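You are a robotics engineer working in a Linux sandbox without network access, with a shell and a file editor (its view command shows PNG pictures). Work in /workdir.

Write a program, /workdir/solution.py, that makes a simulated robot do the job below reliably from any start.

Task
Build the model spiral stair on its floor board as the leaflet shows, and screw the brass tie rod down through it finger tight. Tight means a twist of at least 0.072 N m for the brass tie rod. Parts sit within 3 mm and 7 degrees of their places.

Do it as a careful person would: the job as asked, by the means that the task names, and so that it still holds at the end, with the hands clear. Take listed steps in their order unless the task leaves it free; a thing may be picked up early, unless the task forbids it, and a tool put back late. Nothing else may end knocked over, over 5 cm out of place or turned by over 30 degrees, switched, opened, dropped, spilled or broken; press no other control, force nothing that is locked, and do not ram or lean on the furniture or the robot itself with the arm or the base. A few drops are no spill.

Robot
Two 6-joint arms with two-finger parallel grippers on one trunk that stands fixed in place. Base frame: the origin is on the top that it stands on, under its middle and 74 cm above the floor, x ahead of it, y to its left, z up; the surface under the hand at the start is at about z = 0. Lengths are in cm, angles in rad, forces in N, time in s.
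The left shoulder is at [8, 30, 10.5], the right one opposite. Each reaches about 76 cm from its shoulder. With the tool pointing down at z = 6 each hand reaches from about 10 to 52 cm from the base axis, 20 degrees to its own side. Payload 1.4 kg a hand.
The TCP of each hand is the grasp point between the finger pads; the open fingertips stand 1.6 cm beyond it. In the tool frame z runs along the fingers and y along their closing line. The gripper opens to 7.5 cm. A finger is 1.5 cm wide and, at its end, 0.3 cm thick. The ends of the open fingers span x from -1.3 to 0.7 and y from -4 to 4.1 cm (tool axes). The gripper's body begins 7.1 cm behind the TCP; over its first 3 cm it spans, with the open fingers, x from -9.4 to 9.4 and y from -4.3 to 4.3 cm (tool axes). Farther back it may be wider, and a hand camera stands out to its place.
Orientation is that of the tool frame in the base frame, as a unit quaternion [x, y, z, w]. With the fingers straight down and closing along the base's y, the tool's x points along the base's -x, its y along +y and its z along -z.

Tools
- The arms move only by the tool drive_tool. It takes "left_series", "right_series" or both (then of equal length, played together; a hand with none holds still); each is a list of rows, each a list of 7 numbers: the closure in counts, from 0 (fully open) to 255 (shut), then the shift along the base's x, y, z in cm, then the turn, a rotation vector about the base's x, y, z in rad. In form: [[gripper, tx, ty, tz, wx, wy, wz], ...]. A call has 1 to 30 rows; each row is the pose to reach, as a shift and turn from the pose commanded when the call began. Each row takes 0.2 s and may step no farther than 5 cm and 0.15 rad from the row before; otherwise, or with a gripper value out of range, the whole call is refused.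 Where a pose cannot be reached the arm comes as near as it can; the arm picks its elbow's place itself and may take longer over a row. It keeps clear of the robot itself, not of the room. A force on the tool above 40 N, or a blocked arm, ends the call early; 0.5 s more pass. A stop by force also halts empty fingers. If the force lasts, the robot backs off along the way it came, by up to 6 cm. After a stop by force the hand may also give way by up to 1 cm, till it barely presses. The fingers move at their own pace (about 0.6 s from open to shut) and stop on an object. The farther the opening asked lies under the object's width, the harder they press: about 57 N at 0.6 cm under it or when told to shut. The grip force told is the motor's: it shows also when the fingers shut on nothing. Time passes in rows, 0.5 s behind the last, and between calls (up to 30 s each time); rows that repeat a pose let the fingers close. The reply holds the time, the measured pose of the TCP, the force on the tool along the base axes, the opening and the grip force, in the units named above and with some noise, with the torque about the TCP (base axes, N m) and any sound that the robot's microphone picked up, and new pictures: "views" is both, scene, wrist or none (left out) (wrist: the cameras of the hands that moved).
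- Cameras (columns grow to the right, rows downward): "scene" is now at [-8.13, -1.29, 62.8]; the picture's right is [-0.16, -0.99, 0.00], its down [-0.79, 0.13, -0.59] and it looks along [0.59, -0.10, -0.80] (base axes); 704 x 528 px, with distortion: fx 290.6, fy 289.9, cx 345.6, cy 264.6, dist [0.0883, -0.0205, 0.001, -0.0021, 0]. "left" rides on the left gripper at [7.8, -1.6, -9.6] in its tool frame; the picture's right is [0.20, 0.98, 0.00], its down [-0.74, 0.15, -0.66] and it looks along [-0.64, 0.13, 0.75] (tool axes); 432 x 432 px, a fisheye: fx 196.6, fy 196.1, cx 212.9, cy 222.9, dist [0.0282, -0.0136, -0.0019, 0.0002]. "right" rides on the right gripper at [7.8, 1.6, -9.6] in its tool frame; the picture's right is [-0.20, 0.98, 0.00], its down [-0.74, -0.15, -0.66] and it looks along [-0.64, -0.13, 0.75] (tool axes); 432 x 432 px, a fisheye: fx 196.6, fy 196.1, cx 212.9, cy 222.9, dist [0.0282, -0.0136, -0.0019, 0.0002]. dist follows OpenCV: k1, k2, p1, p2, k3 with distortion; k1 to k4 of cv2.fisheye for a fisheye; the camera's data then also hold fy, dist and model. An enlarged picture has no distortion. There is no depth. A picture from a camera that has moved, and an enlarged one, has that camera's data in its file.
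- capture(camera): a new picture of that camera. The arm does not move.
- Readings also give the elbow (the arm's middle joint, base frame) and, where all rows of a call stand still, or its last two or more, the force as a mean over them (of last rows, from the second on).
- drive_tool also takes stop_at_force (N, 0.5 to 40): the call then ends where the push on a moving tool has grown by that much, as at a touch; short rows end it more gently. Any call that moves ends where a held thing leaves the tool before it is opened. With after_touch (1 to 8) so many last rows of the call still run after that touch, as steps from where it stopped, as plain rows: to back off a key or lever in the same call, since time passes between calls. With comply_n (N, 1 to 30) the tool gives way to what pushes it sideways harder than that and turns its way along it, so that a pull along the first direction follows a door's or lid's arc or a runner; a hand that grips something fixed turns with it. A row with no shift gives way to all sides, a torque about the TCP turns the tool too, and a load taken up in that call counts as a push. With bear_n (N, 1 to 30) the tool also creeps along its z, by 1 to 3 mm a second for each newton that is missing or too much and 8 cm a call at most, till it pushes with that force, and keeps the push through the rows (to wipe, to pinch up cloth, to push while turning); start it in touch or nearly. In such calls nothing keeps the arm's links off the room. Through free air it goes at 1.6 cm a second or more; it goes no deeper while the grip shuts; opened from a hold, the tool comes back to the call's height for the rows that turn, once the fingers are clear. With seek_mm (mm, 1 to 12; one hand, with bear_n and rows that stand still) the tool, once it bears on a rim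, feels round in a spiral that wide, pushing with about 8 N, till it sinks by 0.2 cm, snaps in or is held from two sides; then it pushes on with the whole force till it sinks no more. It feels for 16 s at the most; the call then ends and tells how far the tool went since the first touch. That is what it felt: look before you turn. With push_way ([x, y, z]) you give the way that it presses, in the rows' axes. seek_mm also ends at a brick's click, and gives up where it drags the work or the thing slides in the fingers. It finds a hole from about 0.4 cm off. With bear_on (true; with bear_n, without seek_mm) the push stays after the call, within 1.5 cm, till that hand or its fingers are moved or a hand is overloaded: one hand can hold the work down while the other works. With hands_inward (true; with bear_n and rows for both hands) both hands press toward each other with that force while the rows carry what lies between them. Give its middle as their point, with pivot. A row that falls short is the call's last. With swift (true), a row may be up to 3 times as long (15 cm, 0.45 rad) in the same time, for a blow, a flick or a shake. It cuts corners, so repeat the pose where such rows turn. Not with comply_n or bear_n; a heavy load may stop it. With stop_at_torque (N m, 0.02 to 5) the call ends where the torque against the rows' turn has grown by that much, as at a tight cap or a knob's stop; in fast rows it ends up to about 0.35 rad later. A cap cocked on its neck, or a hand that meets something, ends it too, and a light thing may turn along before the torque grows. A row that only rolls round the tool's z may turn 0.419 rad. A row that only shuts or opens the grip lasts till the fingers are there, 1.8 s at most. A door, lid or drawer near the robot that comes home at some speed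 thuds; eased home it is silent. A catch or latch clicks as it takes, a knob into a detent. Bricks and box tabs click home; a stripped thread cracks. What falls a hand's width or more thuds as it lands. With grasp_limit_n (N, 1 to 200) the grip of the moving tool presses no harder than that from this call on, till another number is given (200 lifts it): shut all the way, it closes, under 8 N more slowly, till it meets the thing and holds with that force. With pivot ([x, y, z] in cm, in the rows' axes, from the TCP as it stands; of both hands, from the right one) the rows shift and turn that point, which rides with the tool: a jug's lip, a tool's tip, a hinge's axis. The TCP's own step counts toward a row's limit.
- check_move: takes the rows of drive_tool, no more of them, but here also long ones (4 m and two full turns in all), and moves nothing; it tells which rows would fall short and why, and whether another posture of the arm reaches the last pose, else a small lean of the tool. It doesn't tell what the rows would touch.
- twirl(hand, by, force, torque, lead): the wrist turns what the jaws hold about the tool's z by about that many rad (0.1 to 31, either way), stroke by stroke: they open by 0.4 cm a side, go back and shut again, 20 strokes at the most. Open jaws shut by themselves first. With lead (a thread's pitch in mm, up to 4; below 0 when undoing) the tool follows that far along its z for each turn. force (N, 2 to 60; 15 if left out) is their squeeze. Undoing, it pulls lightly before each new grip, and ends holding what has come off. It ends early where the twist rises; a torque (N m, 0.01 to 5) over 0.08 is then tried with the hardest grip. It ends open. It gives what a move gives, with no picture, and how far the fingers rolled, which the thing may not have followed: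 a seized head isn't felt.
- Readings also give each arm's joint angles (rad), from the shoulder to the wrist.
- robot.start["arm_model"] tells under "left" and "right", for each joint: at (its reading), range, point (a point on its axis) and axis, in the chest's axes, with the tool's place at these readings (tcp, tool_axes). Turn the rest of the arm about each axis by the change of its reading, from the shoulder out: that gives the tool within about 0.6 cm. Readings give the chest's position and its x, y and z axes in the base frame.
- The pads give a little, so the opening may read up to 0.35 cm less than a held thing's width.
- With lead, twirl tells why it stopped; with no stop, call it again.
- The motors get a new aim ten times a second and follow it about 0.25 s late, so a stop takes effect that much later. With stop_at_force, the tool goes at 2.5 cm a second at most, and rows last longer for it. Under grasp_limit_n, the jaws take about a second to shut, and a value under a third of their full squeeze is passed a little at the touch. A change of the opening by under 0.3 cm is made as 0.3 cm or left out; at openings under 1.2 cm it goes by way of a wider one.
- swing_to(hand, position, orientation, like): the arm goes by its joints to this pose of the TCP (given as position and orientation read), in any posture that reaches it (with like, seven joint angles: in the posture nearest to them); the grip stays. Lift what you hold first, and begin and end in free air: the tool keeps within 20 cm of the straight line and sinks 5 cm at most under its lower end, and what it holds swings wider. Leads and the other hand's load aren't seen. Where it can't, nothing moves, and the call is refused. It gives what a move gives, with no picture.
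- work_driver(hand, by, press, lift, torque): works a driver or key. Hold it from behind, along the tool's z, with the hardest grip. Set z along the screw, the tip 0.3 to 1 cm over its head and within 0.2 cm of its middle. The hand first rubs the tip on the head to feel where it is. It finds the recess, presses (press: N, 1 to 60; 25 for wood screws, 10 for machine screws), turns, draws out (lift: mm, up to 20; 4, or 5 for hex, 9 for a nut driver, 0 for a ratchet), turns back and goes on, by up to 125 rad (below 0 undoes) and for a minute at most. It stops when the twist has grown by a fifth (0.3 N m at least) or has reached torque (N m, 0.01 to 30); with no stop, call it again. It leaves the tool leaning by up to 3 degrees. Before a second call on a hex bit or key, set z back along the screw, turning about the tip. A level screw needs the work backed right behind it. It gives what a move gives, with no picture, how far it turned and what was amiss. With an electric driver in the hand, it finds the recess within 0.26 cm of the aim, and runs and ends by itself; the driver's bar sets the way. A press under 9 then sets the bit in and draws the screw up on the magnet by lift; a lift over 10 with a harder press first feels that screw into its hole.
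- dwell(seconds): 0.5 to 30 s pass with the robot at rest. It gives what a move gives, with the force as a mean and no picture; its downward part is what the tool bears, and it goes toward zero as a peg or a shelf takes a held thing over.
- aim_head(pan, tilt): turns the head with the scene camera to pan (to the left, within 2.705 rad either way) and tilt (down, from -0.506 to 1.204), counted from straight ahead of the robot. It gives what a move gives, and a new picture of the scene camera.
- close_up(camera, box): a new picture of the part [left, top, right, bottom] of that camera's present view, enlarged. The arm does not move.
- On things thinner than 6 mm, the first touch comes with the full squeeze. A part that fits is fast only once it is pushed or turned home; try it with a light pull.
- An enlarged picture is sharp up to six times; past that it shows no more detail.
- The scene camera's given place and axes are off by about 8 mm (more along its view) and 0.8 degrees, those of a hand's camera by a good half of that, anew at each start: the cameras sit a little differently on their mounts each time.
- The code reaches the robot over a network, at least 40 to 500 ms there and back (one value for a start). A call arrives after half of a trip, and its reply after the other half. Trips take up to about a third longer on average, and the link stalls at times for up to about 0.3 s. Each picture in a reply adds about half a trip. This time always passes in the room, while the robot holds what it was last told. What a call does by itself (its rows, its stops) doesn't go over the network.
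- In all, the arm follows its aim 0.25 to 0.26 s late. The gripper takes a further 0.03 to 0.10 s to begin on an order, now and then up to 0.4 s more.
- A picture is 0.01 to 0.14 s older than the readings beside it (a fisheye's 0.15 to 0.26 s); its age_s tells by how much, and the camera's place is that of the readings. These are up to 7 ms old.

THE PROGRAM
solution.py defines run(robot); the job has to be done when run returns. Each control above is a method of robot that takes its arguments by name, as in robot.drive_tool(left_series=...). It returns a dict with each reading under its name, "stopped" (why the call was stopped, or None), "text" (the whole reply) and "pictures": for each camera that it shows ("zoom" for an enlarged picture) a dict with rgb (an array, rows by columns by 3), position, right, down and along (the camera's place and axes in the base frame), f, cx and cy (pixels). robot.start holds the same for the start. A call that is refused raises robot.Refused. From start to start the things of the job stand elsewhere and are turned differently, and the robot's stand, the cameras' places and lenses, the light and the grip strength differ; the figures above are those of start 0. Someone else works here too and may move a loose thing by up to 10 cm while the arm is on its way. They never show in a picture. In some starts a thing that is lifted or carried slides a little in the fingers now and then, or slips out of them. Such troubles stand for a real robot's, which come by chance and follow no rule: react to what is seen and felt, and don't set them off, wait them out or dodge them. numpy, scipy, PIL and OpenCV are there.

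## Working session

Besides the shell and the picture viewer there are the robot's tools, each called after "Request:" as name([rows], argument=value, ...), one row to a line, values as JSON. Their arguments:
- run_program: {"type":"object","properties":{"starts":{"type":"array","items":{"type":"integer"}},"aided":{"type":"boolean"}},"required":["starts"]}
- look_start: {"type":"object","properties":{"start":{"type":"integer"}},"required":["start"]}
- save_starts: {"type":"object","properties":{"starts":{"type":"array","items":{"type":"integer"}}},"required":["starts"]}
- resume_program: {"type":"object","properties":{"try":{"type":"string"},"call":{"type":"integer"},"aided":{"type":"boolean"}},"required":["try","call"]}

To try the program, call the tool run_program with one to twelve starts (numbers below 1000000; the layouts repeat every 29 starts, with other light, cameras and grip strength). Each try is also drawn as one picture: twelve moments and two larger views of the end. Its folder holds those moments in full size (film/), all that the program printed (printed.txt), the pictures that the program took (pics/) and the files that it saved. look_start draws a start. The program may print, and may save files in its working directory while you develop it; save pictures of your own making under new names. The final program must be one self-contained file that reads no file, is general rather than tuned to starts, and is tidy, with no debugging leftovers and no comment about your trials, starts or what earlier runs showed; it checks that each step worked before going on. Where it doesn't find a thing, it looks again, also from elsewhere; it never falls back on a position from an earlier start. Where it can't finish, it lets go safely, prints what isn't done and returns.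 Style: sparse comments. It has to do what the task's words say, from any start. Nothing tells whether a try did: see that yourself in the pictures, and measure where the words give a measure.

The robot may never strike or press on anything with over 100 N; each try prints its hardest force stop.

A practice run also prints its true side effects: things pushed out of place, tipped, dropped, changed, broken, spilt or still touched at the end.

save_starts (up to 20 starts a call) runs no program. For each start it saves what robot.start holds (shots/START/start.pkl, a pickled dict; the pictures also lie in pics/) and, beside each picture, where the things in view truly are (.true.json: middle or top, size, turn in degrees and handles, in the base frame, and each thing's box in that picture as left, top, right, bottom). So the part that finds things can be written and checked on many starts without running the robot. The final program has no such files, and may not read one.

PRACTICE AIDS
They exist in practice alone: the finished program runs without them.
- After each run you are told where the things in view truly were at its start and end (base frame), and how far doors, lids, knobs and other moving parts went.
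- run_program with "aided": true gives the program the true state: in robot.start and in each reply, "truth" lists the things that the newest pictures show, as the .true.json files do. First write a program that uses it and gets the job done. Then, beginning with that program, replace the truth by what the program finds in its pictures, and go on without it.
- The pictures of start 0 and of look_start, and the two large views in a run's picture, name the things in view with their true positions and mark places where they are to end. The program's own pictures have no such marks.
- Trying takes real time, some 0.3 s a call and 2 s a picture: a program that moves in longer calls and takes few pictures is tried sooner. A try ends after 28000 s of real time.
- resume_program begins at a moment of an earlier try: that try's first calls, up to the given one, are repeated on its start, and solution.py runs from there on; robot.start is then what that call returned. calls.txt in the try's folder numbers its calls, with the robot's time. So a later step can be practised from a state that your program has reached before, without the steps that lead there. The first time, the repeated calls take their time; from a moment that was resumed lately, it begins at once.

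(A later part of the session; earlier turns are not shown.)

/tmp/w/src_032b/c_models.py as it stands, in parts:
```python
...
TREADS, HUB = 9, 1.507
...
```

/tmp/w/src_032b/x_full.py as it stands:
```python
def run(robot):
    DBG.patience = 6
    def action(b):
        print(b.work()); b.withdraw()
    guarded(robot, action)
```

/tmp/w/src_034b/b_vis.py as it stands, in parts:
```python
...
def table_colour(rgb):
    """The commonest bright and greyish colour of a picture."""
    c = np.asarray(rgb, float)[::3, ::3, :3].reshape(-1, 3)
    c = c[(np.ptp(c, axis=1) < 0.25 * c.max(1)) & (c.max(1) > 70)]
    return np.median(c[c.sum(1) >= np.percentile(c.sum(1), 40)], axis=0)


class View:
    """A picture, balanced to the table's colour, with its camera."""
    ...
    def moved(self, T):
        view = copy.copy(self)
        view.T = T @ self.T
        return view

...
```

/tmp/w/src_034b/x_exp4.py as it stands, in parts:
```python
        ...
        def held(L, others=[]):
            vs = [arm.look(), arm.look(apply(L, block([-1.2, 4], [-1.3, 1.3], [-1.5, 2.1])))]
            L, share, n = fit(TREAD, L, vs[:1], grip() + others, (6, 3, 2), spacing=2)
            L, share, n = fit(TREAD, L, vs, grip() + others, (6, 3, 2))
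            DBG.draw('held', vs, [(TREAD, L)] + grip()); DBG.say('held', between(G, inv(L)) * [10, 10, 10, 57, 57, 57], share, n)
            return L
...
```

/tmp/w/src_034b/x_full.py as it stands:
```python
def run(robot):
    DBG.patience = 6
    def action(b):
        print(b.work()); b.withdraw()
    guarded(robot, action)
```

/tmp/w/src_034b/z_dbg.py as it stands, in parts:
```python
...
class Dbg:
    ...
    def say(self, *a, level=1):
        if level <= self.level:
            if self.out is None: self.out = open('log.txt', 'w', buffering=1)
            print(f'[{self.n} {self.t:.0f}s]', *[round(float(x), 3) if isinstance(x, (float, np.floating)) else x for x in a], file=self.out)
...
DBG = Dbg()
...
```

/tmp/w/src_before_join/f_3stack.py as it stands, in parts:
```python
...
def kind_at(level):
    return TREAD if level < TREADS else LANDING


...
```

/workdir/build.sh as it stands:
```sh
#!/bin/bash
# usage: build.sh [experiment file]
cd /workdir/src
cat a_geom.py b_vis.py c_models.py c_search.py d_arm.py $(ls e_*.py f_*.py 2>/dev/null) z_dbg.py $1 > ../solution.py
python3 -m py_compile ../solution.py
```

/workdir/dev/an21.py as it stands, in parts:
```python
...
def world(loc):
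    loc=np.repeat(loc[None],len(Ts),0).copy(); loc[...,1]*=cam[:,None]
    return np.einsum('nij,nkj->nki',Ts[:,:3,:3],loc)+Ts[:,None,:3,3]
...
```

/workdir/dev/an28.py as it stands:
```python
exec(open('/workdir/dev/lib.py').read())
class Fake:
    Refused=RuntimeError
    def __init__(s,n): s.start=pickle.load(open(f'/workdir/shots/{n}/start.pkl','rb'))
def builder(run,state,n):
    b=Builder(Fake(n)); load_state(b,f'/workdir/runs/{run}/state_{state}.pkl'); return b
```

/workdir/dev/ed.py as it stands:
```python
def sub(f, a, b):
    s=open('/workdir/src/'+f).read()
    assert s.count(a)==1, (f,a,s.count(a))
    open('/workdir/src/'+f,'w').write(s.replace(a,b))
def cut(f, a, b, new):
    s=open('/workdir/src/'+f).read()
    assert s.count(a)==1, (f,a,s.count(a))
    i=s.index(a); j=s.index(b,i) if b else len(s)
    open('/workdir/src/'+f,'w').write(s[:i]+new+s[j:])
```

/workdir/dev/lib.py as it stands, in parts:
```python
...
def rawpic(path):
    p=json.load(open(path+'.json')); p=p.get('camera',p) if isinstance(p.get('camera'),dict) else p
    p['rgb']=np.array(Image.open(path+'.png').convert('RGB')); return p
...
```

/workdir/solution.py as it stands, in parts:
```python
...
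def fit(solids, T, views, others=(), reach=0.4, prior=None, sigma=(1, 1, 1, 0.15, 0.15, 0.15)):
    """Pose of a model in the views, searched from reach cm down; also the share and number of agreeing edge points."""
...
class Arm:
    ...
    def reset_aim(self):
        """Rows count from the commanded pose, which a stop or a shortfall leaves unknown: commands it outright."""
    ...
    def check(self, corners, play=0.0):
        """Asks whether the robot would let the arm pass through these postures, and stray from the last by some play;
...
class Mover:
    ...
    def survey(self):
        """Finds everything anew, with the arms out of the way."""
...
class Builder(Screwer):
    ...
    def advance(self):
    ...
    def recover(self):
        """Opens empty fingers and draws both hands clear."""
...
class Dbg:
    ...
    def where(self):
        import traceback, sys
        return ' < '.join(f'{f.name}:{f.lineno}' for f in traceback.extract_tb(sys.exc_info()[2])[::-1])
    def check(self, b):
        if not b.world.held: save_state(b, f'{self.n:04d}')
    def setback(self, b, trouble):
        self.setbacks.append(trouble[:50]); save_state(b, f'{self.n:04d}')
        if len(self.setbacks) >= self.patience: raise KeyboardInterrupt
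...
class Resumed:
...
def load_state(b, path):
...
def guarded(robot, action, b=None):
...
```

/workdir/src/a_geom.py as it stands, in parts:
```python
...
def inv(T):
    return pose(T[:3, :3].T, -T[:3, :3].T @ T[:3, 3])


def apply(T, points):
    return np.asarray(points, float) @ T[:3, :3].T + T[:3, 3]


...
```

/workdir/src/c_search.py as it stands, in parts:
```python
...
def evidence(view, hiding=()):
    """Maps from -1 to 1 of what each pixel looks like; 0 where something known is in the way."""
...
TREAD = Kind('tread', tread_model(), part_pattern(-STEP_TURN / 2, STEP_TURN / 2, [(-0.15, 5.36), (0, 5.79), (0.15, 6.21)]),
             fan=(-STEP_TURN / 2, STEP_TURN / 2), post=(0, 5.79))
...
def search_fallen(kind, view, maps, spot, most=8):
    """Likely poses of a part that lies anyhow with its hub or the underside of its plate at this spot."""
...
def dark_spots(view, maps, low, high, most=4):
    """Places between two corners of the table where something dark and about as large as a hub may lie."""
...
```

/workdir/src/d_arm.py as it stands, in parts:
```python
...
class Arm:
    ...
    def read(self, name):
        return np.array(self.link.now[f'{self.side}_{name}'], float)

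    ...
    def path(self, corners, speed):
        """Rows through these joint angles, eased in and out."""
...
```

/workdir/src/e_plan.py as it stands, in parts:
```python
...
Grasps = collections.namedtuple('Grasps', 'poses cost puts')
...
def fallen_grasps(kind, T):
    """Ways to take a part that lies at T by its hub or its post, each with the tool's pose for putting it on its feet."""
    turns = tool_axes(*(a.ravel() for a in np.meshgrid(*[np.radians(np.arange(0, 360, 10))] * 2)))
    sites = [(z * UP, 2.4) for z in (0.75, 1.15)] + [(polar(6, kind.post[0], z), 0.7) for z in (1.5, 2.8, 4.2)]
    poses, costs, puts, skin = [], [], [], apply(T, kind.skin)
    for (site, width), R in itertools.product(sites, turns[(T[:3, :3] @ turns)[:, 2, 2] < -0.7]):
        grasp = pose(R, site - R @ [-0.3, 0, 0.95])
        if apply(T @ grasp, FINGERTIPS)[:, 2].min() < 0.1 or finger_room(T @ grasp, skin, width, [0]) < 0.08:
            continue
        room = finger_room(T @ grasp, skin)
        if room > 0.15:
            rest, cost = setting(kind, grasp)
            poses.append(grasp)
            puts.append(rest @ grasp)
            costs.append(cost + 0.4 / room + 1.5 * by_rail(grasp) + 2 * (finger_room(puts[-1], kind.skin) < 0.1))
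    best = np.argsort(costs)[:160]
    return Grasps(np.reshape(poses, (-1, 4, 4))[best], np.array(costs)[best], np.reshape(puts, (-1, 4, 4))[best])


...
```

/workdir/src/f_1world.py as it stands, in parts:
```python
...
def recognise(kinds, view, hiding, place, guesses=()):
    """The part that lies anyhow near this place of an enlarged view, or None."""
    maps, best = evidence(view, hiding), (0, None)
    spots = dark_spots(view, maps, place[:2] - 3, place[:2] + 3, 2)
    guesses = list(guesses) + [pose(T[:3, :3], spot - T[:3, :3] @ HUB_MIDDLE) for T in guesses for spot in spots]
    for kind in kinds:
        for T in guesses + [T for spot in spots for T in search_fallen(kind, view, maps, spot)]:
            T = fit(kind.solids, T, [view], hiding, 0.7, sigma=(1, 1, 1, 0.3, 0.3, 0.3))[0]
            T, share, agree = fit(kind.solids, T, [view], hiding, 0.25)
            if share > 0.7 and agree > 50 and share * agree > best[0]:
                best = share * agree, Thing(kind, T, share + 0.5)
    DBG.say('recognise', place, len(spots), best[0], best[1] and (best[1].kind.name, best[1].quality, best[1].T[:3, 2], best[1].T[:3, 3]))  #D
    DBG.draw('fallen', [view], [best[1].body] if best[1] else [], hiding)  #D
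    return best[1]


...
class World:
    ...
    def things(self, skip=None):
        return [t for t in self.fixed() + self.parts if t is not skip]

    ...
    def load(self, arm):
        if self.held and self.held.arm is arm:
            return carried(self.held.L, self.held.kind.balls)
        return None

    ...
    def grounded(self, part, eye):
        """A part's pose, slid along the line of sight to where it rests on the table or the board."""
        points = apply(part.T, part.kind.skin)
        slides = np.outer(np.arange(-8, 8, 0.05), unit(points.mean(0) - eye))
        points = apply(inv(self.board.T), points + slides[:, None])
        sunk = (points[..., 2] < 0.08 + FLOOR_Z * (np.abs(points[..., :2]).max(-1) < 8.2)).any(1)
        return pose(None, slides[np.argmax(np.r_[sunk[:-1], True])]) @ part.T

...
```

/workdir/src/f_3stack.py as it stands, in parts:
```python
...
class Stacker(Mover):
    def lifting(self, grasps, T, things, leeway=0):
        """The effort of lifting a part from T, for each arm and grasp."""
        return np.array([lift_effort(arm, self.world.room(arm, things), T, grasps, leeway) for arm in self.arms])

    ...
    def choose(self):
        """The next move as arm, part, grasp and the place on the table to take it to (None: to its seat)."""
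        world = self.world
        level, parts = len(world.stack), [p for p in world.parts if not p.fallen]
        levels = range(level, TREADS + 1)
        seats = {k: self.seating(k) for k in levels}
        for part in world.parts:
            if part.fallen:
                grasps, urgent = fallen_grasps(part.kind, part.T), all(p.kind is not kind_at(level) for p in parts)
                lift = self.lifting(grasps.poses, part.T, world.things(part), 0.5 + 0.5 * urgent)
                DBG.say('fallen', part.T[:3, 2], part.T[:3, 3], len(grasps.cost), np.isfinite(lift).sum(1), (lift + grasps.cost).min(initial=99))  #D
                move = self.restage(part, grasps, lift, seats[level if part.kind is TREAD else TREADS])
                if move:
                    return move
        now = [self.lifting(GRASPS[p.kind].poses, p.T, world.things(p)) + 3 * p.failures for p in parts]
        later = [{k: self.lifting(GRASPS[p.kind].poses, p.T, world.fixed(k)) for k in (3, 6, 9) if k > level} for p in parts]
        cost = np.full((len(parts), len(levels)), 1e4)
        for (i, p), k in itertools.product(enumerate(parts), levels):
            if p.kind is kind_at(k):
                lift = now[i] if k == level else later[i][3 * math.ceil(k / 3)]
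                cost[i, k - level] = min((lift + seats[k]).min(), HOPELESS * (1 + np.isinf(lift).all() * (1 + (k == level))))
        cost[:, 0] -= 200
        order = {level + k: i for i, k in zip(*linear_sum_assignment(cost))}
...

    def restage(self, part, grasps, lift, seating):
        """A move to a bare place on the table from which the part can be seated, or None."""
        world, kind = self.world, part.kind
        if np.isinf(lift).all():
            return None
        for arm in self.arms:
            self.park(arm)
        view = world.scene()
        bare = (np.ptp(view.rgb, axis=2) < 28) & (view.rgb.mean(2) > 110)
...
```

```bash
cd /workdir && sed -n 393,425p runs/034_start16/calls.txt | awk '{printf "%s:%s ", $1, $4}'; ls runs/034_start16/pics | grep png | sed -n '/^39/p;/^40/p;/^41/p' | tr '\n' ' '; cat > dev/an42.py <<'EOF'
exec(open('/workdir/dev/an28.py').read())
import time
run='034_start16'
b=builder(run,'0475',16); w=b.world
white=table_colour(rawpic(f'/workdir/runs/{run}/pics/000_scene')['rgb'])
hiding=[t.body for t in w.things()]
for name in sys.argv[1:]:
    v=View(rawpic(f'/workdir/runs/{run}/pics/'+name),white).moved(w.scene_fix)
    t=time.time(); spots=dark_spots(v,evidence(v,hiding),(0,-50),(54,70),6); print(name,spots.tolist())
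    for spot in spots:
        part=recognise([TREAD],v,hiding,spot)
        if part:
            part.T=w.grounded(part,v.eye); print('grounded',part.T, time.time()-t)
            t=time.time(); g=fallen_grasps(TREAD,part.T); print(len(g.cost),time.time()-t)
            w.parts.append(part)
            lift=b.lifting(g.poses,part.T,w.things(part),0.5); tot=lift+g.cost
            for a,i in zip(*np.unravel_index(np.argsort(tot,axis=None)[:8],tot.shape)):
                rest=g.puts[i]@inv(g.poses[i])
                print(a,'%.1f %.1f'%(lift[a,i],g.cost[i]),apply(g.poses[i],[-.3,0,.95]),'tool z',(part.T@g.poses[i])[:3,2],'rest tilt %.0f'%np.degrees(np.arccos(rest[2,2])),rest[2,3])
            w.parts.pop()
EOF

```

```text
393:drive_tool 394:capture 395:close_up 396:close_up 397:close_up 398:close_up 399:close_up 400:close_up 401:close_up 402:close_up 403:close_up 404:close_up 405:close_up 406:close_up 407:check_move 408:drive_tool 409:capture 410:capture 411:check_move 412:drive_tool 413:capture 414:check_move 415:drive_tool 416:capture 417:check_move 418:drive_tool 419:capture 420:check_move 421:drive_tool 422:check_move 423:drive_tool 424:capture 425:check_move 392_left.png 393_zoom.png 396_left.png 397_zoom.png 401_left.png 402_zoom.png 407_left.png 408_zoom.png 411_left.png 412_zoom.png 414_left.png 415_zoom.png 419_left.png 
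```

```bash
cd /workdir && python3 - <<'EOF'
import json,glob,os
for f in sorted(glob.glob('runs/034_start16/pics/*.json')):
    n=os.path.basename(f)
    if n.endswith('true.json'): continue
    k=int(n.split('_')[0])
    if 440<k<480:
        p=json.load(open(f)); p=p.get('camera',p) if isinstance(p.get('camera'),dict) else p
        print(n[:-5],[round(x) for x in p['position']],[round(x,2) for x in p['along']],round(p['f']))
EOF
```

```text
441_zoom [-8, 0, 62] [0.54, 0.0, -0.84] 1243
442_zoom [-8, 0, 62] [0.54, 0.0, -0.84] 907
443_zoom [-8, 0, 62] [0.54, 0.0, -0.84] 752
444_zoom [-8, 0, 62] [0.54, 0.0, -0.84] 602
445_zoom [-8, 0, 62] [0.54, 0.0, -0.84] 1188
446_zoom [-8, 0, 62] [0.54, 0.0, -0.84] 1012
447_zoom [-8, 0, 62] [0.54, 0.0, -0.84] 785
450_left [20, 38, 30] [0.19, 0.9, -0.4] 197
451_left [20, 38, 30] [0.19, 0.9, -0.4] 197
454_left [38, 22, 21] [0.77, 0.04, -0.64] 197
457_left [19, 39, 21] [-0.39, 0.62, -0.68] 197
460_left [17, 55, 22] [-0.2, 0.71, -0.68] 197
466_right [17, 8, 18] [0.93, 0.21, -0.32] 197
469_right [12, 4, 21] [0.47, 0.76, -0.44] 197
474_left [43, 25, 20] [0.44, 0.77, -0.46] 197
478_left [25, 33, 23] [-0.07, 0.74, -0.67] 197
```

```bash
cd /workdir && python3 dev/an42.py 442_zoom 443_zoom 444_zoom 445_zoom 446_zoom 447_zoom 2>&1 | cut -c1-220
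```

```text
442_zoom [[33.25, 19.75, 1.5], [31.25, -15.25, 1.5], [32.0, -21.5, 1.5], [29.25, -22.0, 1.5], [6.25, 25.0, 1.5], [32.5, -10.5, 1.5]]
[0 0s] recognise [33.25 19.75  1.5 ] 1 0 None
[0 0s] recognise [ 31.25 -15.25   1.5 ] 1 0 None
[0 0s] recognise [ 32.  -21.5   1.5] 2 0 None
[0 0s] recognise [ 29.25 -22.     1.5 ] 2 0 None
[0 0s] recognise [ 6.25 25.    1.5 ] 1 0 None
[0 0s] recognise [ 32.5 -10.5   1.5] 1 0 None
443_zoom [[33.25, 19.75, 1.5], [21.5, 55.0, 1.5], [28.25, 60.0, 1.5], [12.25, 60.5, 1.5], [11.25, 67.25, 1.5], [12.25, 34.25, 1.5]]
[0 0s] recognise [33.25 19.75  1.5 ] 1 110.769 ('tread', np.float64(1.4230769230769231), array([ 0.5 ,  0.87, -0.  ]), array([33.32, 19.27,  0.75]))
grounded [[-0.24  0.83  0.5  33.13]
 [ 0.14 -0.48  0.87 19.17]
 [ 0.96  0.28 -0.    1.03]
 [ 0.    0.    0.    1.  ]] 0.4211719036102295
160 0.6171996593475342
0 5.1 6.4 [6.  0.  2.8] tool z [ 0.24 -0.14 -0.96] rest tilt 50 0.6768667490070825
1 inf 6.5 [6.  0.  2.8] tool z [ 0.38 -0.22 -0.9 ] rest tilt 50 0.6863324827882895
1 inf 6.5 [6.  0.  4.2] tool z [ 0.1  -0.06 -0.99] rest tilt 44 0.6113287206275277
1 inf 6.6 [6.  0.  2.8] tool z [-0.48  0.28 -0.83] rest tilt 50 0.684928511501071
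1 inf 6.6 [6.  0.  2.8] tool z [ 0.51 -0.3  -0.8 ] rest tilt 50 0.6734948138279053
1 inf 6.7 [6.  0.  4.2] tool z [ 0.29 -0.37 -0.88] rest tilt 40 0.5426912637614905
1 inf 6.8 [6.  0.  4.2] tool z [-0.6   0.34 -0.72] rest tilt 50 0.6816107639429045
1 inf 6.8 [6.  0.  2.8] tool z [-0.6   0.34 -0.72] rest tilt 50 0.686316152159641
[0 0s] recognise [21.5 55.   1.5] 1 0 None
[0 0s] recognise [28.25 60.    1.5 ] 1 0 None
[0 0s] recognise [12.25 60.5   1.5 ] 1 0 None
[0 0s] recognise [11.25 67.25  1.5 ] 1 0 None
[0 0s] recognise [12.25 34.25  1.5 ] 1 0 None
444_zoom [[33.25, 19.75, 1.5], [21.5, 55.0, 1.5], [28.5, 60.5, 1.5], [12.25, 60.5, 1.5], [2.75, 1.5, 1.5], [12.25, 34.25, 1.5]]
[0 0s] recognise [33.25 19.75  1.5 ] 1 115.034 ('tread', np.float64(1.4831932773109244), array([0.5 , 0.87, 0.01]), array([33.07, 19.19,  1.14]))
grounded [[-0.25  0.83  0.5  33.15]
 [ 0.13 -0.48  0.87 19.23]
 [ 0.96  0.28  0.01  1.02]
 [ 0.    0.    0.    1.  ]] 0.38867902755737305
160 0.574263334274292
0 5.9 6.4 [6.  0.  2.8] tool z [ 0.25 -0.13 -0.96] rest tilt 50 0.6768667490070825
1 inf 6.3 [6.  0.  4.2] tool z [ 0.16 -0.28 -0.95] rest tilt 40 0.5522907110367372
1 inf 6.4 [6.  0.  2.8] tool z [ 0.1  -0.05 -0.99] rest tilt 50 0.6851882202498416
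1 inf 6.4 [6.  0.  2.8] tool z [ 0.25 -0.13 -0.96] rest tilt 50 0.6768667490070825
1 inf 6.5 [6.  0.  2.8] tool z [ 0.39 -0.22 -0.9 ] rest tilt 50 0.6863324827882895
1 inf 6.5 [6.  0.  4.2] tool z [ 0.1  -0.05 -0.99] rest tilt 44 0.6113287206275277
1 inf 6.6 [6.  0.  2.8] tool z [-0.48  0.28 -0.83] rest tilt 50 0.684928511501071
1 inf 6.6 [6.  0.  2.8] tool z [ 0.52 -0.29 -0.8 ] rest tilt 50 0.6734948138279053
[0 0s] recognise [21.5 55.   1.5] 1 0 None
[0 0s] recognise [28.5 60.5  1.5] 1 0 None
[0 0s] recognise [12.25 60.5   1.5 ] 1 0 None
[0 0s] recognise [2.75 1.5  1.5 ] 1 0 None
[0 0s] recognise [12.25 34.25  1.5 ] 1 0 None
445_zoom [[33.25, 19.75, 1.5], [31.0, -17.0, 1.5], [31.25, -15.25, 1.5], [37.5, -16.25, 1.5], [35.0, -13.0, 1.5], [32.25, -10.75, 1.5]]
[0 0s] recognise [33.25 19.75  1.5 ] 1 149.0 ('tread', np.float64(1.5), array([ 0.51,  0.86, -0.02]), array([33.98, 19.58, -0.35]))
grounded [[-0.23  0.83  0.51 33.  ]
 [ 0.16 -0.48  0.86 19.1 ]
 [ 0.96  0.28 -0.02  1.08]
 [ 0.    0.    0.    1.  ]] 0.4444282054901123
160 0.5714516639709473
0 5.0 6.4 [6.  0.  2.8] tool z [ 0.23 -0.16 -0.96] rest tilt 50 0.6768667490070825
1 inf 6.6 [6.  0.  2.8] tool z [-0.49  0.27 -0.83] rest tilt 50 0.684928511501071
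1 inf 6.6 [6.  0.  2.8] tool z [ 0.5  -0.31 -0.81] rest tilt 50 0.6734948138279053
1 inf 6.8 [6.  0.  2.8] tool z [-0.6   0.34 -0.72] rest tilt 50 0.686316152159641
1 inf 6.8 [6.  0.  4.2] tool z [-0.6   0.34 -0.72] rest tilt 50 0.6816107639429045
1 inf 6.9 [6.  0.  2.8] tool z [ 0.02  0.17 -0.99] rest tilt 53 0.7092216760512366
1 inf 6.9 [6.  0.  2.8] tool z [ 0.17  0.08 -0.98] rest tilt 53 0.7162227984993406
1 inf 6.9 [6.  0.  2.8] tool z [-0.12  0.25 -0.96] rest tilt 53 0.7203099641194441
[0 0s] recognise [ 31.  -17.    1.5] 1 0 None
[0 0s] recognise [ 31.25 -15.25   1.5 ] 2 0 None
[0 0s] recognise [ 37.5  -16.25   1.5 ] 1 0 None
[0 0s] recognise [ 35.  -13.    1.5] 2 0 None
[0 0s] recognise [ 32.25 -10.75   1.5 ] 2 0 None
446_zoom [[33.25, 19.75, 1.5], [21.25, 55.0, 1.5], [28.0, 59.25, 1.5], [26.25, 56.5, 1.5]]
[0 0s] recognise [33.25 19.75  1.5 ] 1 192.005 ('tread', np.float64(1.4948453608247423), array([ 0.5 ,  0.87, -0.01]), array([33.14, 19.21,  0.93]))
grounded [[-0.24  0.83  0.5  33.06]
 [ 0.14 -0.48  0.87 19.17]
 [ 0.96  0.28 -0.01  1.05]
 [ 0.    0.    0.    1.  ]] 0.4443368911743164
160 0.5600025653839111
0 4.9 6.4 [6.  0.  2.8] tool z [ 0.24 -0.14 -0.96] rest tilt 50 0.6768667490070825
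1 inf 6.6 [6.  0.  2.8] tool z [ 0.51 -0.3  -0.81] rest tilt 50 0.6734948138279053
1 inf 6.7 [6.  0.  4.2] tool z [ 0.29 -0.37 -0.88] rest tilt 40 0.5426912637614905
1 inf 6.8 [6.  0.  2.8] tool z [-0.6   0.34 -0.72] rest tilt 50 0.686316152159641
1 inf 6.8 [6.  0.  4.2] tool z [-0.6   0.34 -0.72] rest tilt 50 0.6816107639429045
1 inf 6.9 [6.  0.  2.8] tool z [ 0.03  0.18 -0.98] rest tilt 53 0.7092216760512366
1 inf 6.9 [6.  0.  2.8] tool z [ 0.17  0.09 -0.98] rest tilt 53 0.7162227984993406
1 inf 6.9 [6.  0.  2.8] tool z [-0.12  0.26 -0.96] rest tilt 53 0.7203099641194441
[0 0s] recognise [21.25 55.    1.5 ] 1 0 None
[0 0s] recognise [28.   59.25  1.5 ] 2 0 None
[0 0s] recognise [26.25 56.5   1.5 ] 2 0 None
447_zoom [[21.5, 55.0, 1.5], [28.5, 60.25, 1.5], [15.0, 61.0, 1.5], [20.25, 61.25, 1.5], [26.25, 56.5, 1.5]]
[0 0s] recognise [21.5 55.   1.5] 1 0 None
[0 0s] recognise [28.5  60.25  1.5 ] 1 0 None
[0 0s] recognise [15.  61.   1.5] 1 0 None
[0 0s] recognise [20.25 61.25  1.5 ] 1 0 None
[0 0s] recognise [26.25 56.5   1.5 ] 1 0 None
```

```bash
cd /workdir && cat > /tmp/w/ed3.py <<'EOF'
exec(open('/workdir/dev/ed.py').read())
sub('e_plan.py', """    best = np.argsort(costs)[:160]
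    return Grasps(np.reshape(poses, (-1, 4, 4))[best], np.array(costs)[best], np.reshape(puts, (-1, 4, 4))[best])
""", """    return Grasps(np.reshape(poses, (-1, 4, 4)), np.array(costs), np.reshape(puts, (-1, 4, 4)))
""")
f='f_3stack.py'
cut(f, """            if part.fallen:
                grasps, urgent""", "        now = [self.lifting(", """            urgent = all(p.kind is not kind_at(level) for p in parts)
            move = part.fallen and self.righting(part, seats[level if part.kind is TREAD else TREADS], 1 if urgent else 0.5)
            if move:
                return move
""")
sub(f, "    def restage(self, part, grasps, lift, seating):", '''    def righting(self, part, seating, leeway):
        """A move that puts a fallen part back on its feet, or None."""
        grasps = fallen_grasps(part.kind, part.T)
        if len(grasps.cost) == 0:
            return None
        lift = self.lifting(grasps.poses, part.T, self.world.things(part), leeway)
        best = np.argsort((lift + grasps.cost).min(0))[:100]
        DBG.say('fallen', part.T[:3, 2], part.T[:3, 3], len(grasps.cost), np.isfinite(lift).sum(1), (lift + grasps.cost).min())  #D
        return self.restage(part, Grasps(*(a[best] for a in grasps)), lift[:, best], seating)

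    def restage(self, part, grasps, lift, seating):''')
EOF
python3 /tmp/w/ed3.py; sed -i 's/\[:8\],tot.shape/[:14],tot.shape/' dev/an42.py; python3 dev/an42.py 446_zoom 2>&1 | cut -c1-220
```

```text
446_zoom [[33.25, 19.75, 1.5], [21.25, 55.0, 1.5], [28.0, 59.25, 1.5], [26.25, 56.5, 1.5]]
[0 0s] recognise [33.25 19.75  1.5 ] 1 192.005 ('tread', np.float64(1.4948453608247423), array([ 0.5 ,  0.87, -0.01]), array([33.14, 19.21,  0.93]))
grounded [[-0.24  0.83  0.5  33.06]
 [ 0.14 -0.48  0.87 19.17]
 [ 0.96  0.28 -0.01  1.05]
 [ 0.    0.    0.    1.  ]] 0.5265207290649414
307 0.5718557834625244
0 4.9 6.4 [6.  0.  2.8] tool z [ 0.24 -0.14 -0.96] rest tilt 50 0.6768667490070825
0 2.8 8.7 [6.  0.  1.5] tool z [ 0.32  0.01 -0.95] rest tilt 59 0.7886921975225345
0 3.5 8.1 [6.  0.  2.8] tool z [ 0.32  0.01 -0.95] rest tilt 58 0.7799605331703807
0 1.6 10.7 [6.  0.  1.5] tool z [ 0.39  0.16 -0.9 ] rest tilt 67 0.8653950066504832
0 3.4 9.0 [6.  0.  1.5] tool z [ 0.46 -0.07 -0.89] rest tilt 58 0.7812315728086823
0 2.5 10.2 [6.  0.  2.8] tool z [ 0.39  0.16 -0.9 ] rest tilt 67 0.8653950066504832
0 2.5 10.2 [6.  0.  2.8] tool z [ 0.53  0.08 -0.85] rest tilt 67 0.8598030440766529
0 2.6 10.2 [6.  0.  2.8] tool z [ 0.26  0.24 -0.94] rest tilt 67 0.8639144667244656
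0 3.8 9.0 [6.  0.  1.5] tool z [ 0.17  0.09 -0.98] rest tilt 58 0.780837083504883
0 2.7 10.5 [6.  0.  2.8] tool z [ 0.65  0.01 -0.76] rest tilt 67 0.8582714720613884
0 2.7 10.5 [6.  0.  2.8] tool z [ 0.11  0.32 -0.94] rest tilt 67 0.8582714720613884
0 1.6 12.1 [6.  0.  1.5] tool z [ 0.26  0.24 -0.94] rest tilt 67 0.8593787567843201
0 1.6 12.1 [6.  0.  1.5] tool z [ 0.53  0.08 -0.85] rest tilt 67 0.8598030440766529
0 2.5 11.6 [6.  0.  1.5] tool z [ 0.2   0.46 -0.87] rest tilt 71 0.891025442395482
[0 0s] recognise [21.25 55.    1.5 ] 1 0 None
[0 0s] recognise [28.   59.25  1.5 ] 2 0 None
[0 0s] recognise [26.25 56.5   1.5 ] 2 0 None
```

```bash
cd /workdir && cat > src/x_exp17.py <<'EOF'
def run(robot):
    b = Builder(Resumed(robot, 16))
    load_state(b, '/workdir/runs/034_start16/state_0389.pkl')
    def action(b):
        b.arms[0].aim = b.arms[0].joints; b.arms[0].reset_aim()
        DBG.patience = 4
        trouble = 'x'
        for _ in range(4):
            try:
                b.recover(); b.survey()
                while len(b.world.stack) < 9 or b.world.held:
                    try: b.advance()
                    except Barred:
                        DBG.say('BARRED', DBG.where())
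                        if b.world.held: b.world.held.failures += 1
                    DBG.check(b)
                return
            except b.troubles as error:
                DBG.say('SETBACK', str(error), DBG.where()); DBG.setback(b, str(error))
    guarded(robot, action, b)
EOF
./build.sh x_exp17.py && python3 dev/undef.py solution.py | grep -v "unused local"; grep -n "SEATED" runs/034_start16/log.txt | tail -2
```

```text
unused globals ['os', 'run', 'standing_grasps']
unused methods []
494:[375 460s] SEATED 6 -0.195
672:[474 599s] SEATED 7 -0.643
```

Request:
resume_program(try="034_start16", call=389, aided=true)

```text
start 16: the program ran to its end; ended at 888 s after 246 calls; force stops 0; side effects: none; picture: runs/035_start16/film.png
truly, at the start (base frame, cm): stair floor board middle [31.4, 33.4, 3.2], turned -85.0 degrees; stair tread middle [14.6, 23.1, 3.3], turned 20.0 degrees; stair tread middle [35.0, 4.5, 3.3], turned 134.0 degrees; stair tread middle [9.7, 52.4, 3.3], turned 169.0 degrees; stair tread middle [32.7, 13.3, 3.3], turned -18.0 degrees; stair tread middle [20.9, 50.8, 3.3], turned -74.0 degrees; stair tread middle [12.0, 14.7, 3.3], turned -177.0 degrees; stair tread middle [27.4, 50.0, 3.3], turned -87.0 degrees; stair tread middle [44.8, 26.9, 3.3], turned 92.0 degrees; stair tread middle [41.8, 49.0, 3.3], turned 55.0 degrees; stair landing middle [22.6, 6.3, 3.4], turned 71.0 degrees; brass tie rod middle [25.4, 59.1, 9.6], turned 90.0 degrees; red doll t-shirt middle [35.8, -17.8, 2.0], its own corners (two of the hem, then the upper outer ends) [[31.4, -15.7, 0.1], [34.6, -16.1, 0.2], [29.6, -14.8, 0.3], [38.9, -23.2, 0.1]], the middle of its top edge [36.6, -10.9, 0.2], 28% lying open; leaflet middle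 [62.4, 34.0, 13.3], turned -90.0 degrees; folded red doll t-shirt middle [34.5, -53.0, 3.0], turned -89.0 degrees; folded red doll t-shirt middle [35.3, -52.7, 1.0], turned -91.0 degrees
truly, at the end (base frame, cm): stair floor board middle [31.4, 33.4, 3.2], turned -85.0 degrees; stair tread middle [33.7, 32.4, 15.4], turned -25.0 degrees; stair tread middle [30.2, 31.1, 10.9], turned -115.0 degrees; stair tread middle [33.6, 34.9, 18.4], turned 34.0 degrees; stair tread middle [34.0, 33.7, 16.9], turned 4.0 degrees; stair tread middle [29.2, 32.0, 9.5], turned -145.0 degrees; stair tread middle [28.8, 33.3, 8.0], turned -175.0 degrees; stair tread middle [31.6, 30.9, 12.4], turned -85.0 degrees; stair tread middle [29.0, 34.6, 6.5], turned 155.0 degrees; stair tread middle [32.9, 31.3, 13.9], turned -55.0 degrees; stair landing middle [22.6, 6.4, 3.4], turned 71.0 degrees; brass tie rod middle [25.4, 59.1, 9.6], turned 90.0 degrees; folded red doll t-shirt middle [34.5, -53.0, 3.0], turned -89.0 degrees; folded red doll t-shirt middle [35.3, -52.7, 1.0], turned -91.0 degrees; leaflet middle [62.4, 34.0, 13.3], turned -90.0 degrees; red doll t-shirt middle [35.8, -17.8, 2.0], its own corners (two of the hem, then the upper outer ends) [[31.4, -15.7, 0.1], [34.6, -16.1, 0.2], [29.6, -14.8, 0.3], [38.9, -23.2, 0.1]], the middle of its top edge [36.6, -10.9, 0.2], 28% lying open
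truly, parts that move: brown card box right front ear turns from 90 (shut) to 0 (open) degrees: -0 at the start, -0 to -0 on the way, -0 at the end; brown card box right lid wing turns from 90 (shut) to 0 (open) degrees: 0 at the start, 0 to 0 on the way, 0 at the end; brown card box right back ear turns from 90 (shut) to 0 (open) degrees: 0 at the start, 0 to 0 on the way, 0 at the end
real 528 cpu 138 stack 9 tight False ['the tread is not in the fingers as it should be', 'the tread does not stand where it was put', 'the tread does not stand where it was put']
```

```bash
cd /workdir && grep -v "detect\|settle\|pulse\|lower\|route\|   top" runs/035_start16/log.txt | cut -c1-230 | head -120; ls runs/035_start16 | tr '\n' ' '
```

```text
[6 489s] floor board [30.92 34.1   0.01  4.96  0.02 -0.03] 1.754
[7 489s] stack level 7 [-0.03 -1.33 -0.    0.    0.    1.23] 0.116 41
[8 489s] stack level 6 [ 0.11 -0.18 -0.   -0.    0.15 -0.09] 0.919 338
[10 489s] in hand [-1.48 -5.25 -4.41 -0.21 -1.97  1.62] 0.279 0.0
[10 489s] SETBACK the tread is not in the fingers as it should be in_hand:1912 < advance:2467 < action:2634
[10 489s] STATE 0010
[12 489s] floor board [30.92 34.1  -0.01  4.98  0.   -0.03] 1.759
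[13 489s] stack level 7 [-0.27 -1.01 -0.    0.01  0.    0.7 ] 0.107 37
[14 489s] stack level 6 [ 0.15 -0.1  -0.   -0.    0.15 -0.1 ] 0.923 335
[14 489s] set down [0. 0. 1.] [30.01 14.84  0.  ] 2
[18 500s] in hand [-4.32 -3.5  -3.45  0.22 -1.32  2.86] 0.074 0.0
[23 510s] glance innovation [ 0.    0.19  0.66 -0.01  0.13 -0.08] 1 1
[23 510s] SETBACK the tread does not stand where it was put set_down:2056 < advance:2470 < action:2634
[23 510s] STATE 0023
[28 519s] floor board [30.93 34.11 -0.    4.99 -0.   -0.  ] 1.742
[29 519s] stack level 7 [-0.19 -0.99  0.    0.   -0.    0.64] 0.12 42
[30 519s] stack level 6 [ 0.16 -0.11 -0.   -0.01  0.15 -0.11] 0.923 335
[40 519s] recognise [3.5  1.11 1.5 ] 1 0 None
[41 519s] recognise [12.25 33.86  1.5 ] 1 0 None
[42 519s] recognise [ 7.75 23.61  1.5 ] 1 0 None
[43 519s] recognise [ 2.75 25.86  1.5 ] 1 0 None
[44 519s] recognise [ 2.25 38.11  1.5 ] 1 0 None
[45 519s] recognise [ 35.   -12.89   1.5 ] 2 0 None
[46 519s] recognise [ 32.5  -10.39   1.5 ] 2 0 None
[47 519s] recognise [35.   -6.14  1.5 ] 1 0 None
[48 519s] recognise [ 40.   -10.39   1.5 ] 1 0 None
[49 519s] recognise [33.   19.61  1.5 ] 1 274.221 ('tread', np.float64(1.4724137931034482), array([ 0.5 ,  0.86, -0.01]), array([33.06, 19.15,  1.06]))
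[50 519s] recognise [28.75 39.11  1.5 ] 1 0 None
[51 519s] recognise [31.25 65.11  1.5 ] 1 0 None
[52 519s] recognise [29.5  61.11  1.5 ] 1 0 None
[53 519s] recognise [53.   68.61  1.5 ] 1 0 None
[54 519s] recognise [26.5  56.61  1.5 ] 1 0 None
[54 519s] parts [('l', 23.0, 4.0, 72.0), ('t', 33.0, 19.0, -136.0)]
[54 519s] explore left 17.964 [13.  52.5  0.5] [ 7.42 53.34 23.84]
[57 540s] new part tread [ 11.92  52.46   0.   170.32   0.     0.  ] 1.735
[58 540s] spotted rack [25.35 59.91  0.   -0.16  0.    0.  ] [25.35 59.91 -0.3  -0.16  0.54  1.86]
[58 540s] fallen [ 0.5   0.86 -0.01] [33.06 19.15  1.06] 307 [39 13] 10.855
[61 544s] restage tread [  33.06   19.15    1.06 -136.34   90.99   90.57] 12.238 [  25.75   -3.86    0.   -177.04    0.      0.  ] 151
[61 544s] CHOSE left tread [  33.06   19.15    1.06 -136.34   90.99   90.57] grasp yaw 170.0 tilt 1.745 [ 6.97 -0.17  2.93] [  25.75   -3.86    0.   -177.04    0.      0.  ]
[66 570s] recognise [33.44 19.8   1.06] 1 144.792 ('tread', np.float64(1.3321377331420372), array([ 0.51,  0.86, -0.02]), array([33.06, 18.89,  1.02]))
[66 570s] sight fallen [-0.02 -2.59 -0.48 -0.65  0.36 -0.42] ground [-0.01  0.03  0.04]
[70 573s] near [-0.21 -0.7  -0.17 -0.03  0.   -0.05] 0.942
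[73 578s] gripped 0.29 33.8 [-0.14 -0.13 -0.63 -0.16 -0.01  0.6 ]
[76 580s] in hand [-0.79  1.37  0.07  2.49  0.29  0.91] 0.981 0.29
[76 580s] set down [0.79 0.31 0.53] [25.75 -3.86  0.77] 0
[80 585s] in hand [ 1.58 -0.07  0.99 -0.02  1.41 -0.02] 0.78 0.29
[85 594s] glance innovation [ 2.55  2.37 -2.95  0.44 -0.48  0.29] 1 1
[85 594s] SETBACK the tread does not stand where it was put set_down:2056 < advance:2470 < action:2634
[85 594s] STATE 0085
[94 612s] floor board [30.92 34.1   0.01  4.99  0.    0.  ] 1.742
[95 612s] stack level 7 [-0.21 -1.08  0.    0.01  0.    0.85] 0.098 34
[96 612s] stack level 6 [ 0.13 -0.11 -0.   -0.    0.15 -0.11] 0.919 338
[106 612s] recognise [26.5  -1.65  1.5 ] 1 328.143 ('tread', np.float64(1.47953216374269), array([ 0.87,  0.49, -0.  ]), array([26.16, -2.16,  0.9 ]))
[107 612s] recognise [24.    1.85  1.5 ] 0 0 None
[108 612s] recognise [3.5 1.1 1.5] 1 0 None
[109 612s] recognise [12.25 33.85  1.5 ] 1 0 None
[110 612s] recognise [ 7.75 23.6   1.5 ] 1 0 None
[111 612s] recognise [ 2.75 25.85  1.5 ] 1 0 None
[112 612s] recognise [ 2.25 38.1   1.5 ] 1 0 None
[113 612s] recognise [ 35.  -12.9   1.5] 2 0 None
[114 612s] recognise [35.   -6.15  1.5 ] 1 0 None
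[115 612s] recognise [ 32.5 -10.4   1.5] 2 0 None
[116 612s] recognise [ 40.25 -10.15   1.5 ] 1 0 None
[117 612s] recognise [29.  39.1  1.5] 1 0 None
[118 612s] recognise [30.75 64.1   1.5 ] 1 0 None
[119 612s] recognise [53.  68.6  1.5] 1 0 None
[119 612s] parts [('l', 23.0, 4.0, 72.0), ('t', 26.0, -2.0, 126.0)]
[119 612s] explore left 17.967 [12.77 52.49  0.5 ] [14.88 54.25 24.51]
[122 630s] new part tread [ 11.95  52.27   0.   169.92   0.     0.  ] 1.67
[123 630s] spotted rack [25.37 59.75  0.   -0.02  0.    0.  ] [25.37 59.75 -0.43 -0.02  0.43  1.93]
[123 630s] fallen [ 0.87  0.49 -0.  ] [26.09 -2.16  1.03] 192 [38 29] 6.948
[126 633s] restage tread [ 26.09  -2.16   1.03 126.38  90.21  90.36] 9.136 [  13.17    1.79    0.   -128.18    0.      0.  ] 151
[126 633s] CHOSE right tread [ 26.09  -2.16   1.03 126.38  90.21  90.36] grasp yaw -80.0 tilt 1.396 [5.83 0.97 4.07] [  13.17    1.79    0.   -128.18    0.      0.  ]
[129 656s] seek stair [ -8.93 -20.78 -44.82  -6.28   1.32   2.24]
[132 663s] glance innovation [ 4.14 -0.45 -1.28 -0.11 -0.82 -0.12] 1 1
[133 663s] recognise [26.74 -1.78  1.03] 1 237.572 ('tread', np.float64(1.330670926517572), array([0.88, 0.48, 0.07]), array([26.08, -2.04,  1.02]))
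[133 663s] sight fallen [-0.03  1.11 -0.16  7.88 -0.1  -0.77] ground [-0. -0.  0.]
[133 663s] STATE 0133
[133 663s] fallen [0.88 0.48 0.07] [26.08 -2.04  1.02] 249 [58 59] 5.677
[136 671s] restage tread [ 26.08  -2.04   1.02 132.24  85.74  82.22] 8.909 [  13.12    3.52    0.   -152.55    0.      0.  ] 151
[136 671s] CHOSE right tread [ 26.08  -2.04   1.02 132.24  85.74  82.22] grasp yaw -90.0 tilt 1.571 [6.   0.95 3.9 ] [  13.12    3.52    0.   -152.55    0.      0.  ]
[139 694s] glance innovation [ 0.68 -2.14 -0.56 -0.26 -0.24 -0.28] 1 1
[140 694s] recognise [26.74 -1.68  1.06] 1 316.865 ('tread', np.float64(1.4631147540983607), array([0.87, 0.49, 0.01]), array([26.09, -2.08,  0.95]))
[140 694s] sight fallen [ 0.12 -0.4  -0.69 -7.19 -0.27  0.66] ground [-0.04 -0.01  0.09]
[140 694s] STATE 0140
[140 694s] fallen [0.87 0.49 0.01] [26.06 -2.09  1.04] 209 [38 35] 6.433
[143 702s] restage tread [ 26.06  -2.09   1.04 126.72  89.44  89.01] 9.077 [  13.12    4.      0.   -113.78    0.      0.  ] 151
[143 702s] CHOSE right tread [ 26.06  -2.09   1.04 126.72  89.44  89.01] grasp yaw -80.0 tilt 1.396 [5.83 0.97 4.07] [  13.12    4.      0.   -113.78    0.      0.  ]
[146 727s] glance innovation [ 0.87 -0.72 -0.1  -0.02  0.09 -0.19] 1 1
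[147 727s] recognise [26.71 -1.72  1.05] 1 239.445 ('tread', np.float64(1.3343023255813953), array([0.88, 0.48, 0.07]), array([26.07, -2.04,  1.04]))
[147 727s] sight fallen [ 0.17  0.52  0.04  7.57  0.16 -0.76] ground [ 0.01  0.   -0.05]
[147 727s] STATE 0147
[147 727s] fallen [0.88 0.48 0.07] [26.08 -2.04  0.99] 244 [57 59] 5.585
[150 735s] restage tread [ 26.08  -2.04   0.99 132.39  85.43  81.61] 8.252 [  15.03    1.49    0.   -131.53    0.      0.  ] 151
[150 735s] CHOSE right tread [ 26.08  -2.04   0.99 132.39  85.43  81.61] grasp yaw -80.0 tilt 1.222 [5.83 0.98 4.24] [  15.03    1.49    0.   -131.53    0.      0.  ]
[153 759s] glance innovation [0.16 0.42 0.04 0.01 0.05 0.15] 1 1
[154 759s] recognise [26.74 -1.68  1.05] 1 304.953 ('tread', np.float64(1.4470588235294117), array([0.87, 0.48, 0.04]), array([26.11, -2.05,  0.87]))
[154 759s] sight fallen [ 0.26 -0.1  -1.22 -6.   -1.11  0.18] ground [-0.01 -0.01  0.15]
[158 762s] near [ 0.22  0.55 -0.05  1.97 -0.97 -0.54] 0.974
[166 775s] gripped 0.31 33.6 [ 0.4  -0.39 -0.98 -0.07 -0.17  0.69]
[169 777s] in hand [-0.89 -1.88  3.34 -3.53  0.34 -1.69] 0.991 0.29
[169 777s] set down [-0.35  0.23  0.91] [15.03  1.49  0.82] 0
[173 784s] in hand [ 0.14 -0.16  2.55 -4.01  1.36 -1.23] 0.96 0.29
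[178 792s] glance innovation [ 5.21 -4.33 -5.5  -1.65  0.12  6.37] 1 1
[178 792s] STATE 0178
[178 792s] plan [(7, 2, 4.0), (8, 1, 4.4), (9, 0, 5.1)]
[178 792s] CHOSE left tread [  15.03    1.49    0.   -131.53    0.      0.  ] grasp yaw 36.0 tilt 0.42 [-0.56 -0.4   1.97] False
[185 810s] glance innovation [ 1.84  4.75 -0.84  0.07 -0.3   6.22] 2 2
[185 810s] part moved [23.37  3.91  0.   72.1   0.    0.  ] [22.92  5.23  0.   78.1   0.    0.  ]
[189 813s] near [ 0.87  0.42 -0.43  0.23 -0.21  0.78] 0.883
[192 818s] gripped 1.9 26.0 [ 0.61 -0.29 -0.26 -0.18  0.02  0.04]
[195 821s] in hand [-0.32  2.75  0.42  0.84  0.08  1.31] 0.83 1.9
[200 831s] sight: part in seat [ 0.28 12.39 26.26 -0.37  0.92  0.39] 0.879 0.882 innov [ 0.42 -1.7   0.03 -0.48  0.13 -0.43] F [ 0.6  0.6 -0.3]
[206 838s] sight: part in seat [-0.48  0.02  8.71  0.11 -0.42  0.03] 0.877 0.849 innov [-0.28  0.74 -0.18  0.21  0.06  0.07] F [-1.   0.  -1.5]
[210 842s] sight: part in seat [ 0.37 -0.26  0.27  0.15  1.45 -0.22] 0.856 0.823 innov [ 0.4  -0.19  0.29 -0.04 -0.15  0.14] F [ 0.3  1.4 -0.5]
[213 844s] sight: part in seat [ 0.34  0.01 -0.08 -0.01  0.39 -0.21] 0.885 0.815 innov [-0.32 -0.24  0.13 -0.08  0.31 -0.17] F [0.6 0.3 0.1]
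[213 844s] SEATED 7 -0.01
[214 846s] STATE 0214
[214 846s] plan [(8, 1, 4.4), (9, 0, 5.1)]
[214 846s] CHOSE left tread [ 11.95  52.27   0.   169.92   0.     0.  ] grasp yaw -36.0 tilt 0.42 [-0.56  0.4   1.97] False
calls.txt d0006_find.jpg d0007_level.jpg d0008_level.jpg d0010_held.jpg d0012_find.jpg d0013_level.jpg d0014_level.jpg d0018_held.jpg d0023_glance.jpg d0028_find.jpg d0029_level.jpg d0030_level.jpg d0040_fallen.jpg d0041_fallen.jpg d0042_fallen.jpg d0043_fallen.jpg d0044_fallen.jpg d0045_fallen.jpg d0046_fallen.jpg d0047_fallen.jpg d0048_fallen.jpg d0049_fallen.jpg d0050_fallen.jpg d0051_fallen.jpg d0052_fallen.jpg d0053_fallen.jpg d0054_fallen.jpg d0057_glance.jpg d0058_rack.jpg d0065_glance.jpg d0066_fallen.jpg d0070_near.jpg d0076_held.jpg d0080_held.jpg d0085_glance.jpg d0094_find.jpg d0095_level.jpg d0096_level.jpg d0106_fallen.jpg d0107_fallen.jpg d0108_fallen.jpg d0109_fallen.jpg d0110_fallen.jpg d0111_fallen.jpg d0112_fallen.jpg d0113_fallen.jpg d0114_fallen.jpg d0115_fallen.jpg d0116_fallen.jpg d0117_fallen.jpg d0118_fallen.jpg d0119_fallen.jpg d0122_glance.jpg d0123_rack.jpg d0129_stair.jpg d0132_glance.jpg d0133_fallen.jpg d0139_glance.jpg d0140_fallen.jpg d0146_glance.jpg d0147_fallen.jpg d0153_glance.jpg d0154_fallen.jpg d0158_near.jpg d0169_held.jpg d0173_held.jpg d0178_glance.jpg d0185_glance.jpg d0189_near.jpg d0195_held.jpg d0200_sight.jpg d0206_sight.jpg d0210_sight.jpg d0213_sight.jpg d0217_glance.jpg d0221_near.jpg d0227_held.jpg d0231_sight.jpg d0238_sight.jpg d0242_sight.jpg d0245_sight.jpg data.pkl film film.png log.txt pics printed.txt solution.py state_0010.pkl state_0023.pkl state_0085.pkl state_0133.pkl state_0140.pkl state_0147.pkl state_0178.pkl state_0214.pkl state_0246.pkl 
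```

```bash
cd /workdir/runs/035_start16 && python3 -c "
import cv2,numpy as np
a=[cv2.imread(f) for f in ('d0133_fallen.jpg','d0140_fallen.jpg')]
cv2.imwrite('/tmp/w/m.png',np.hstack(a))"
```

```text
(no output)
```

View /tmp/w/m.png

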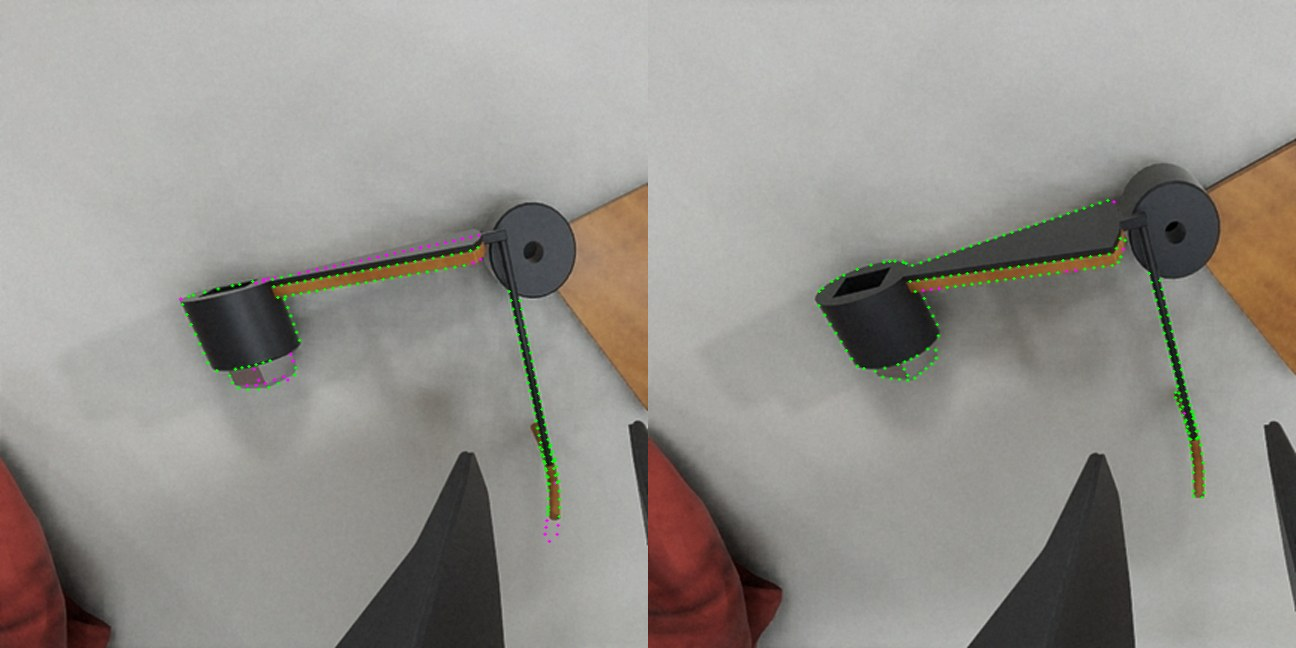

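```bash
cd /workdir && cat > /tmp/w/ed4.py <<'EOF'
exec(open('/workdir/dev/ed.py').read())
sub('f_1world.py', """        for T in guesses + [T for spot in spots for T in search_fallen(kind, view, maps, spot)]:
            T = fit(kind.solids, T, [view], hiding, 0.7, sigma=(1, 1, 1, 0.3, 0.3, 0.3))[0]
""", """        for i, T in enumerate(guesses + [T for spot in spots for T in search_fallen(kind, view, maps, spot)]):
            T = fit(kind.solids, T, [view], hiding, 0.7, sigma=[1] * 3 + [0.01 if i < len(guesses) else 0.3] * 3)[0]
""")
EOF
python3 /tmp/w/ed4.py; ./build.sh x_full.py && python3 dev/undef.py solution.py | grep -v "unused local"
```

```text
unused globals ['Resumed', 'load_state', 'os', 'run', 'standing_grasps']
unused methods []
```

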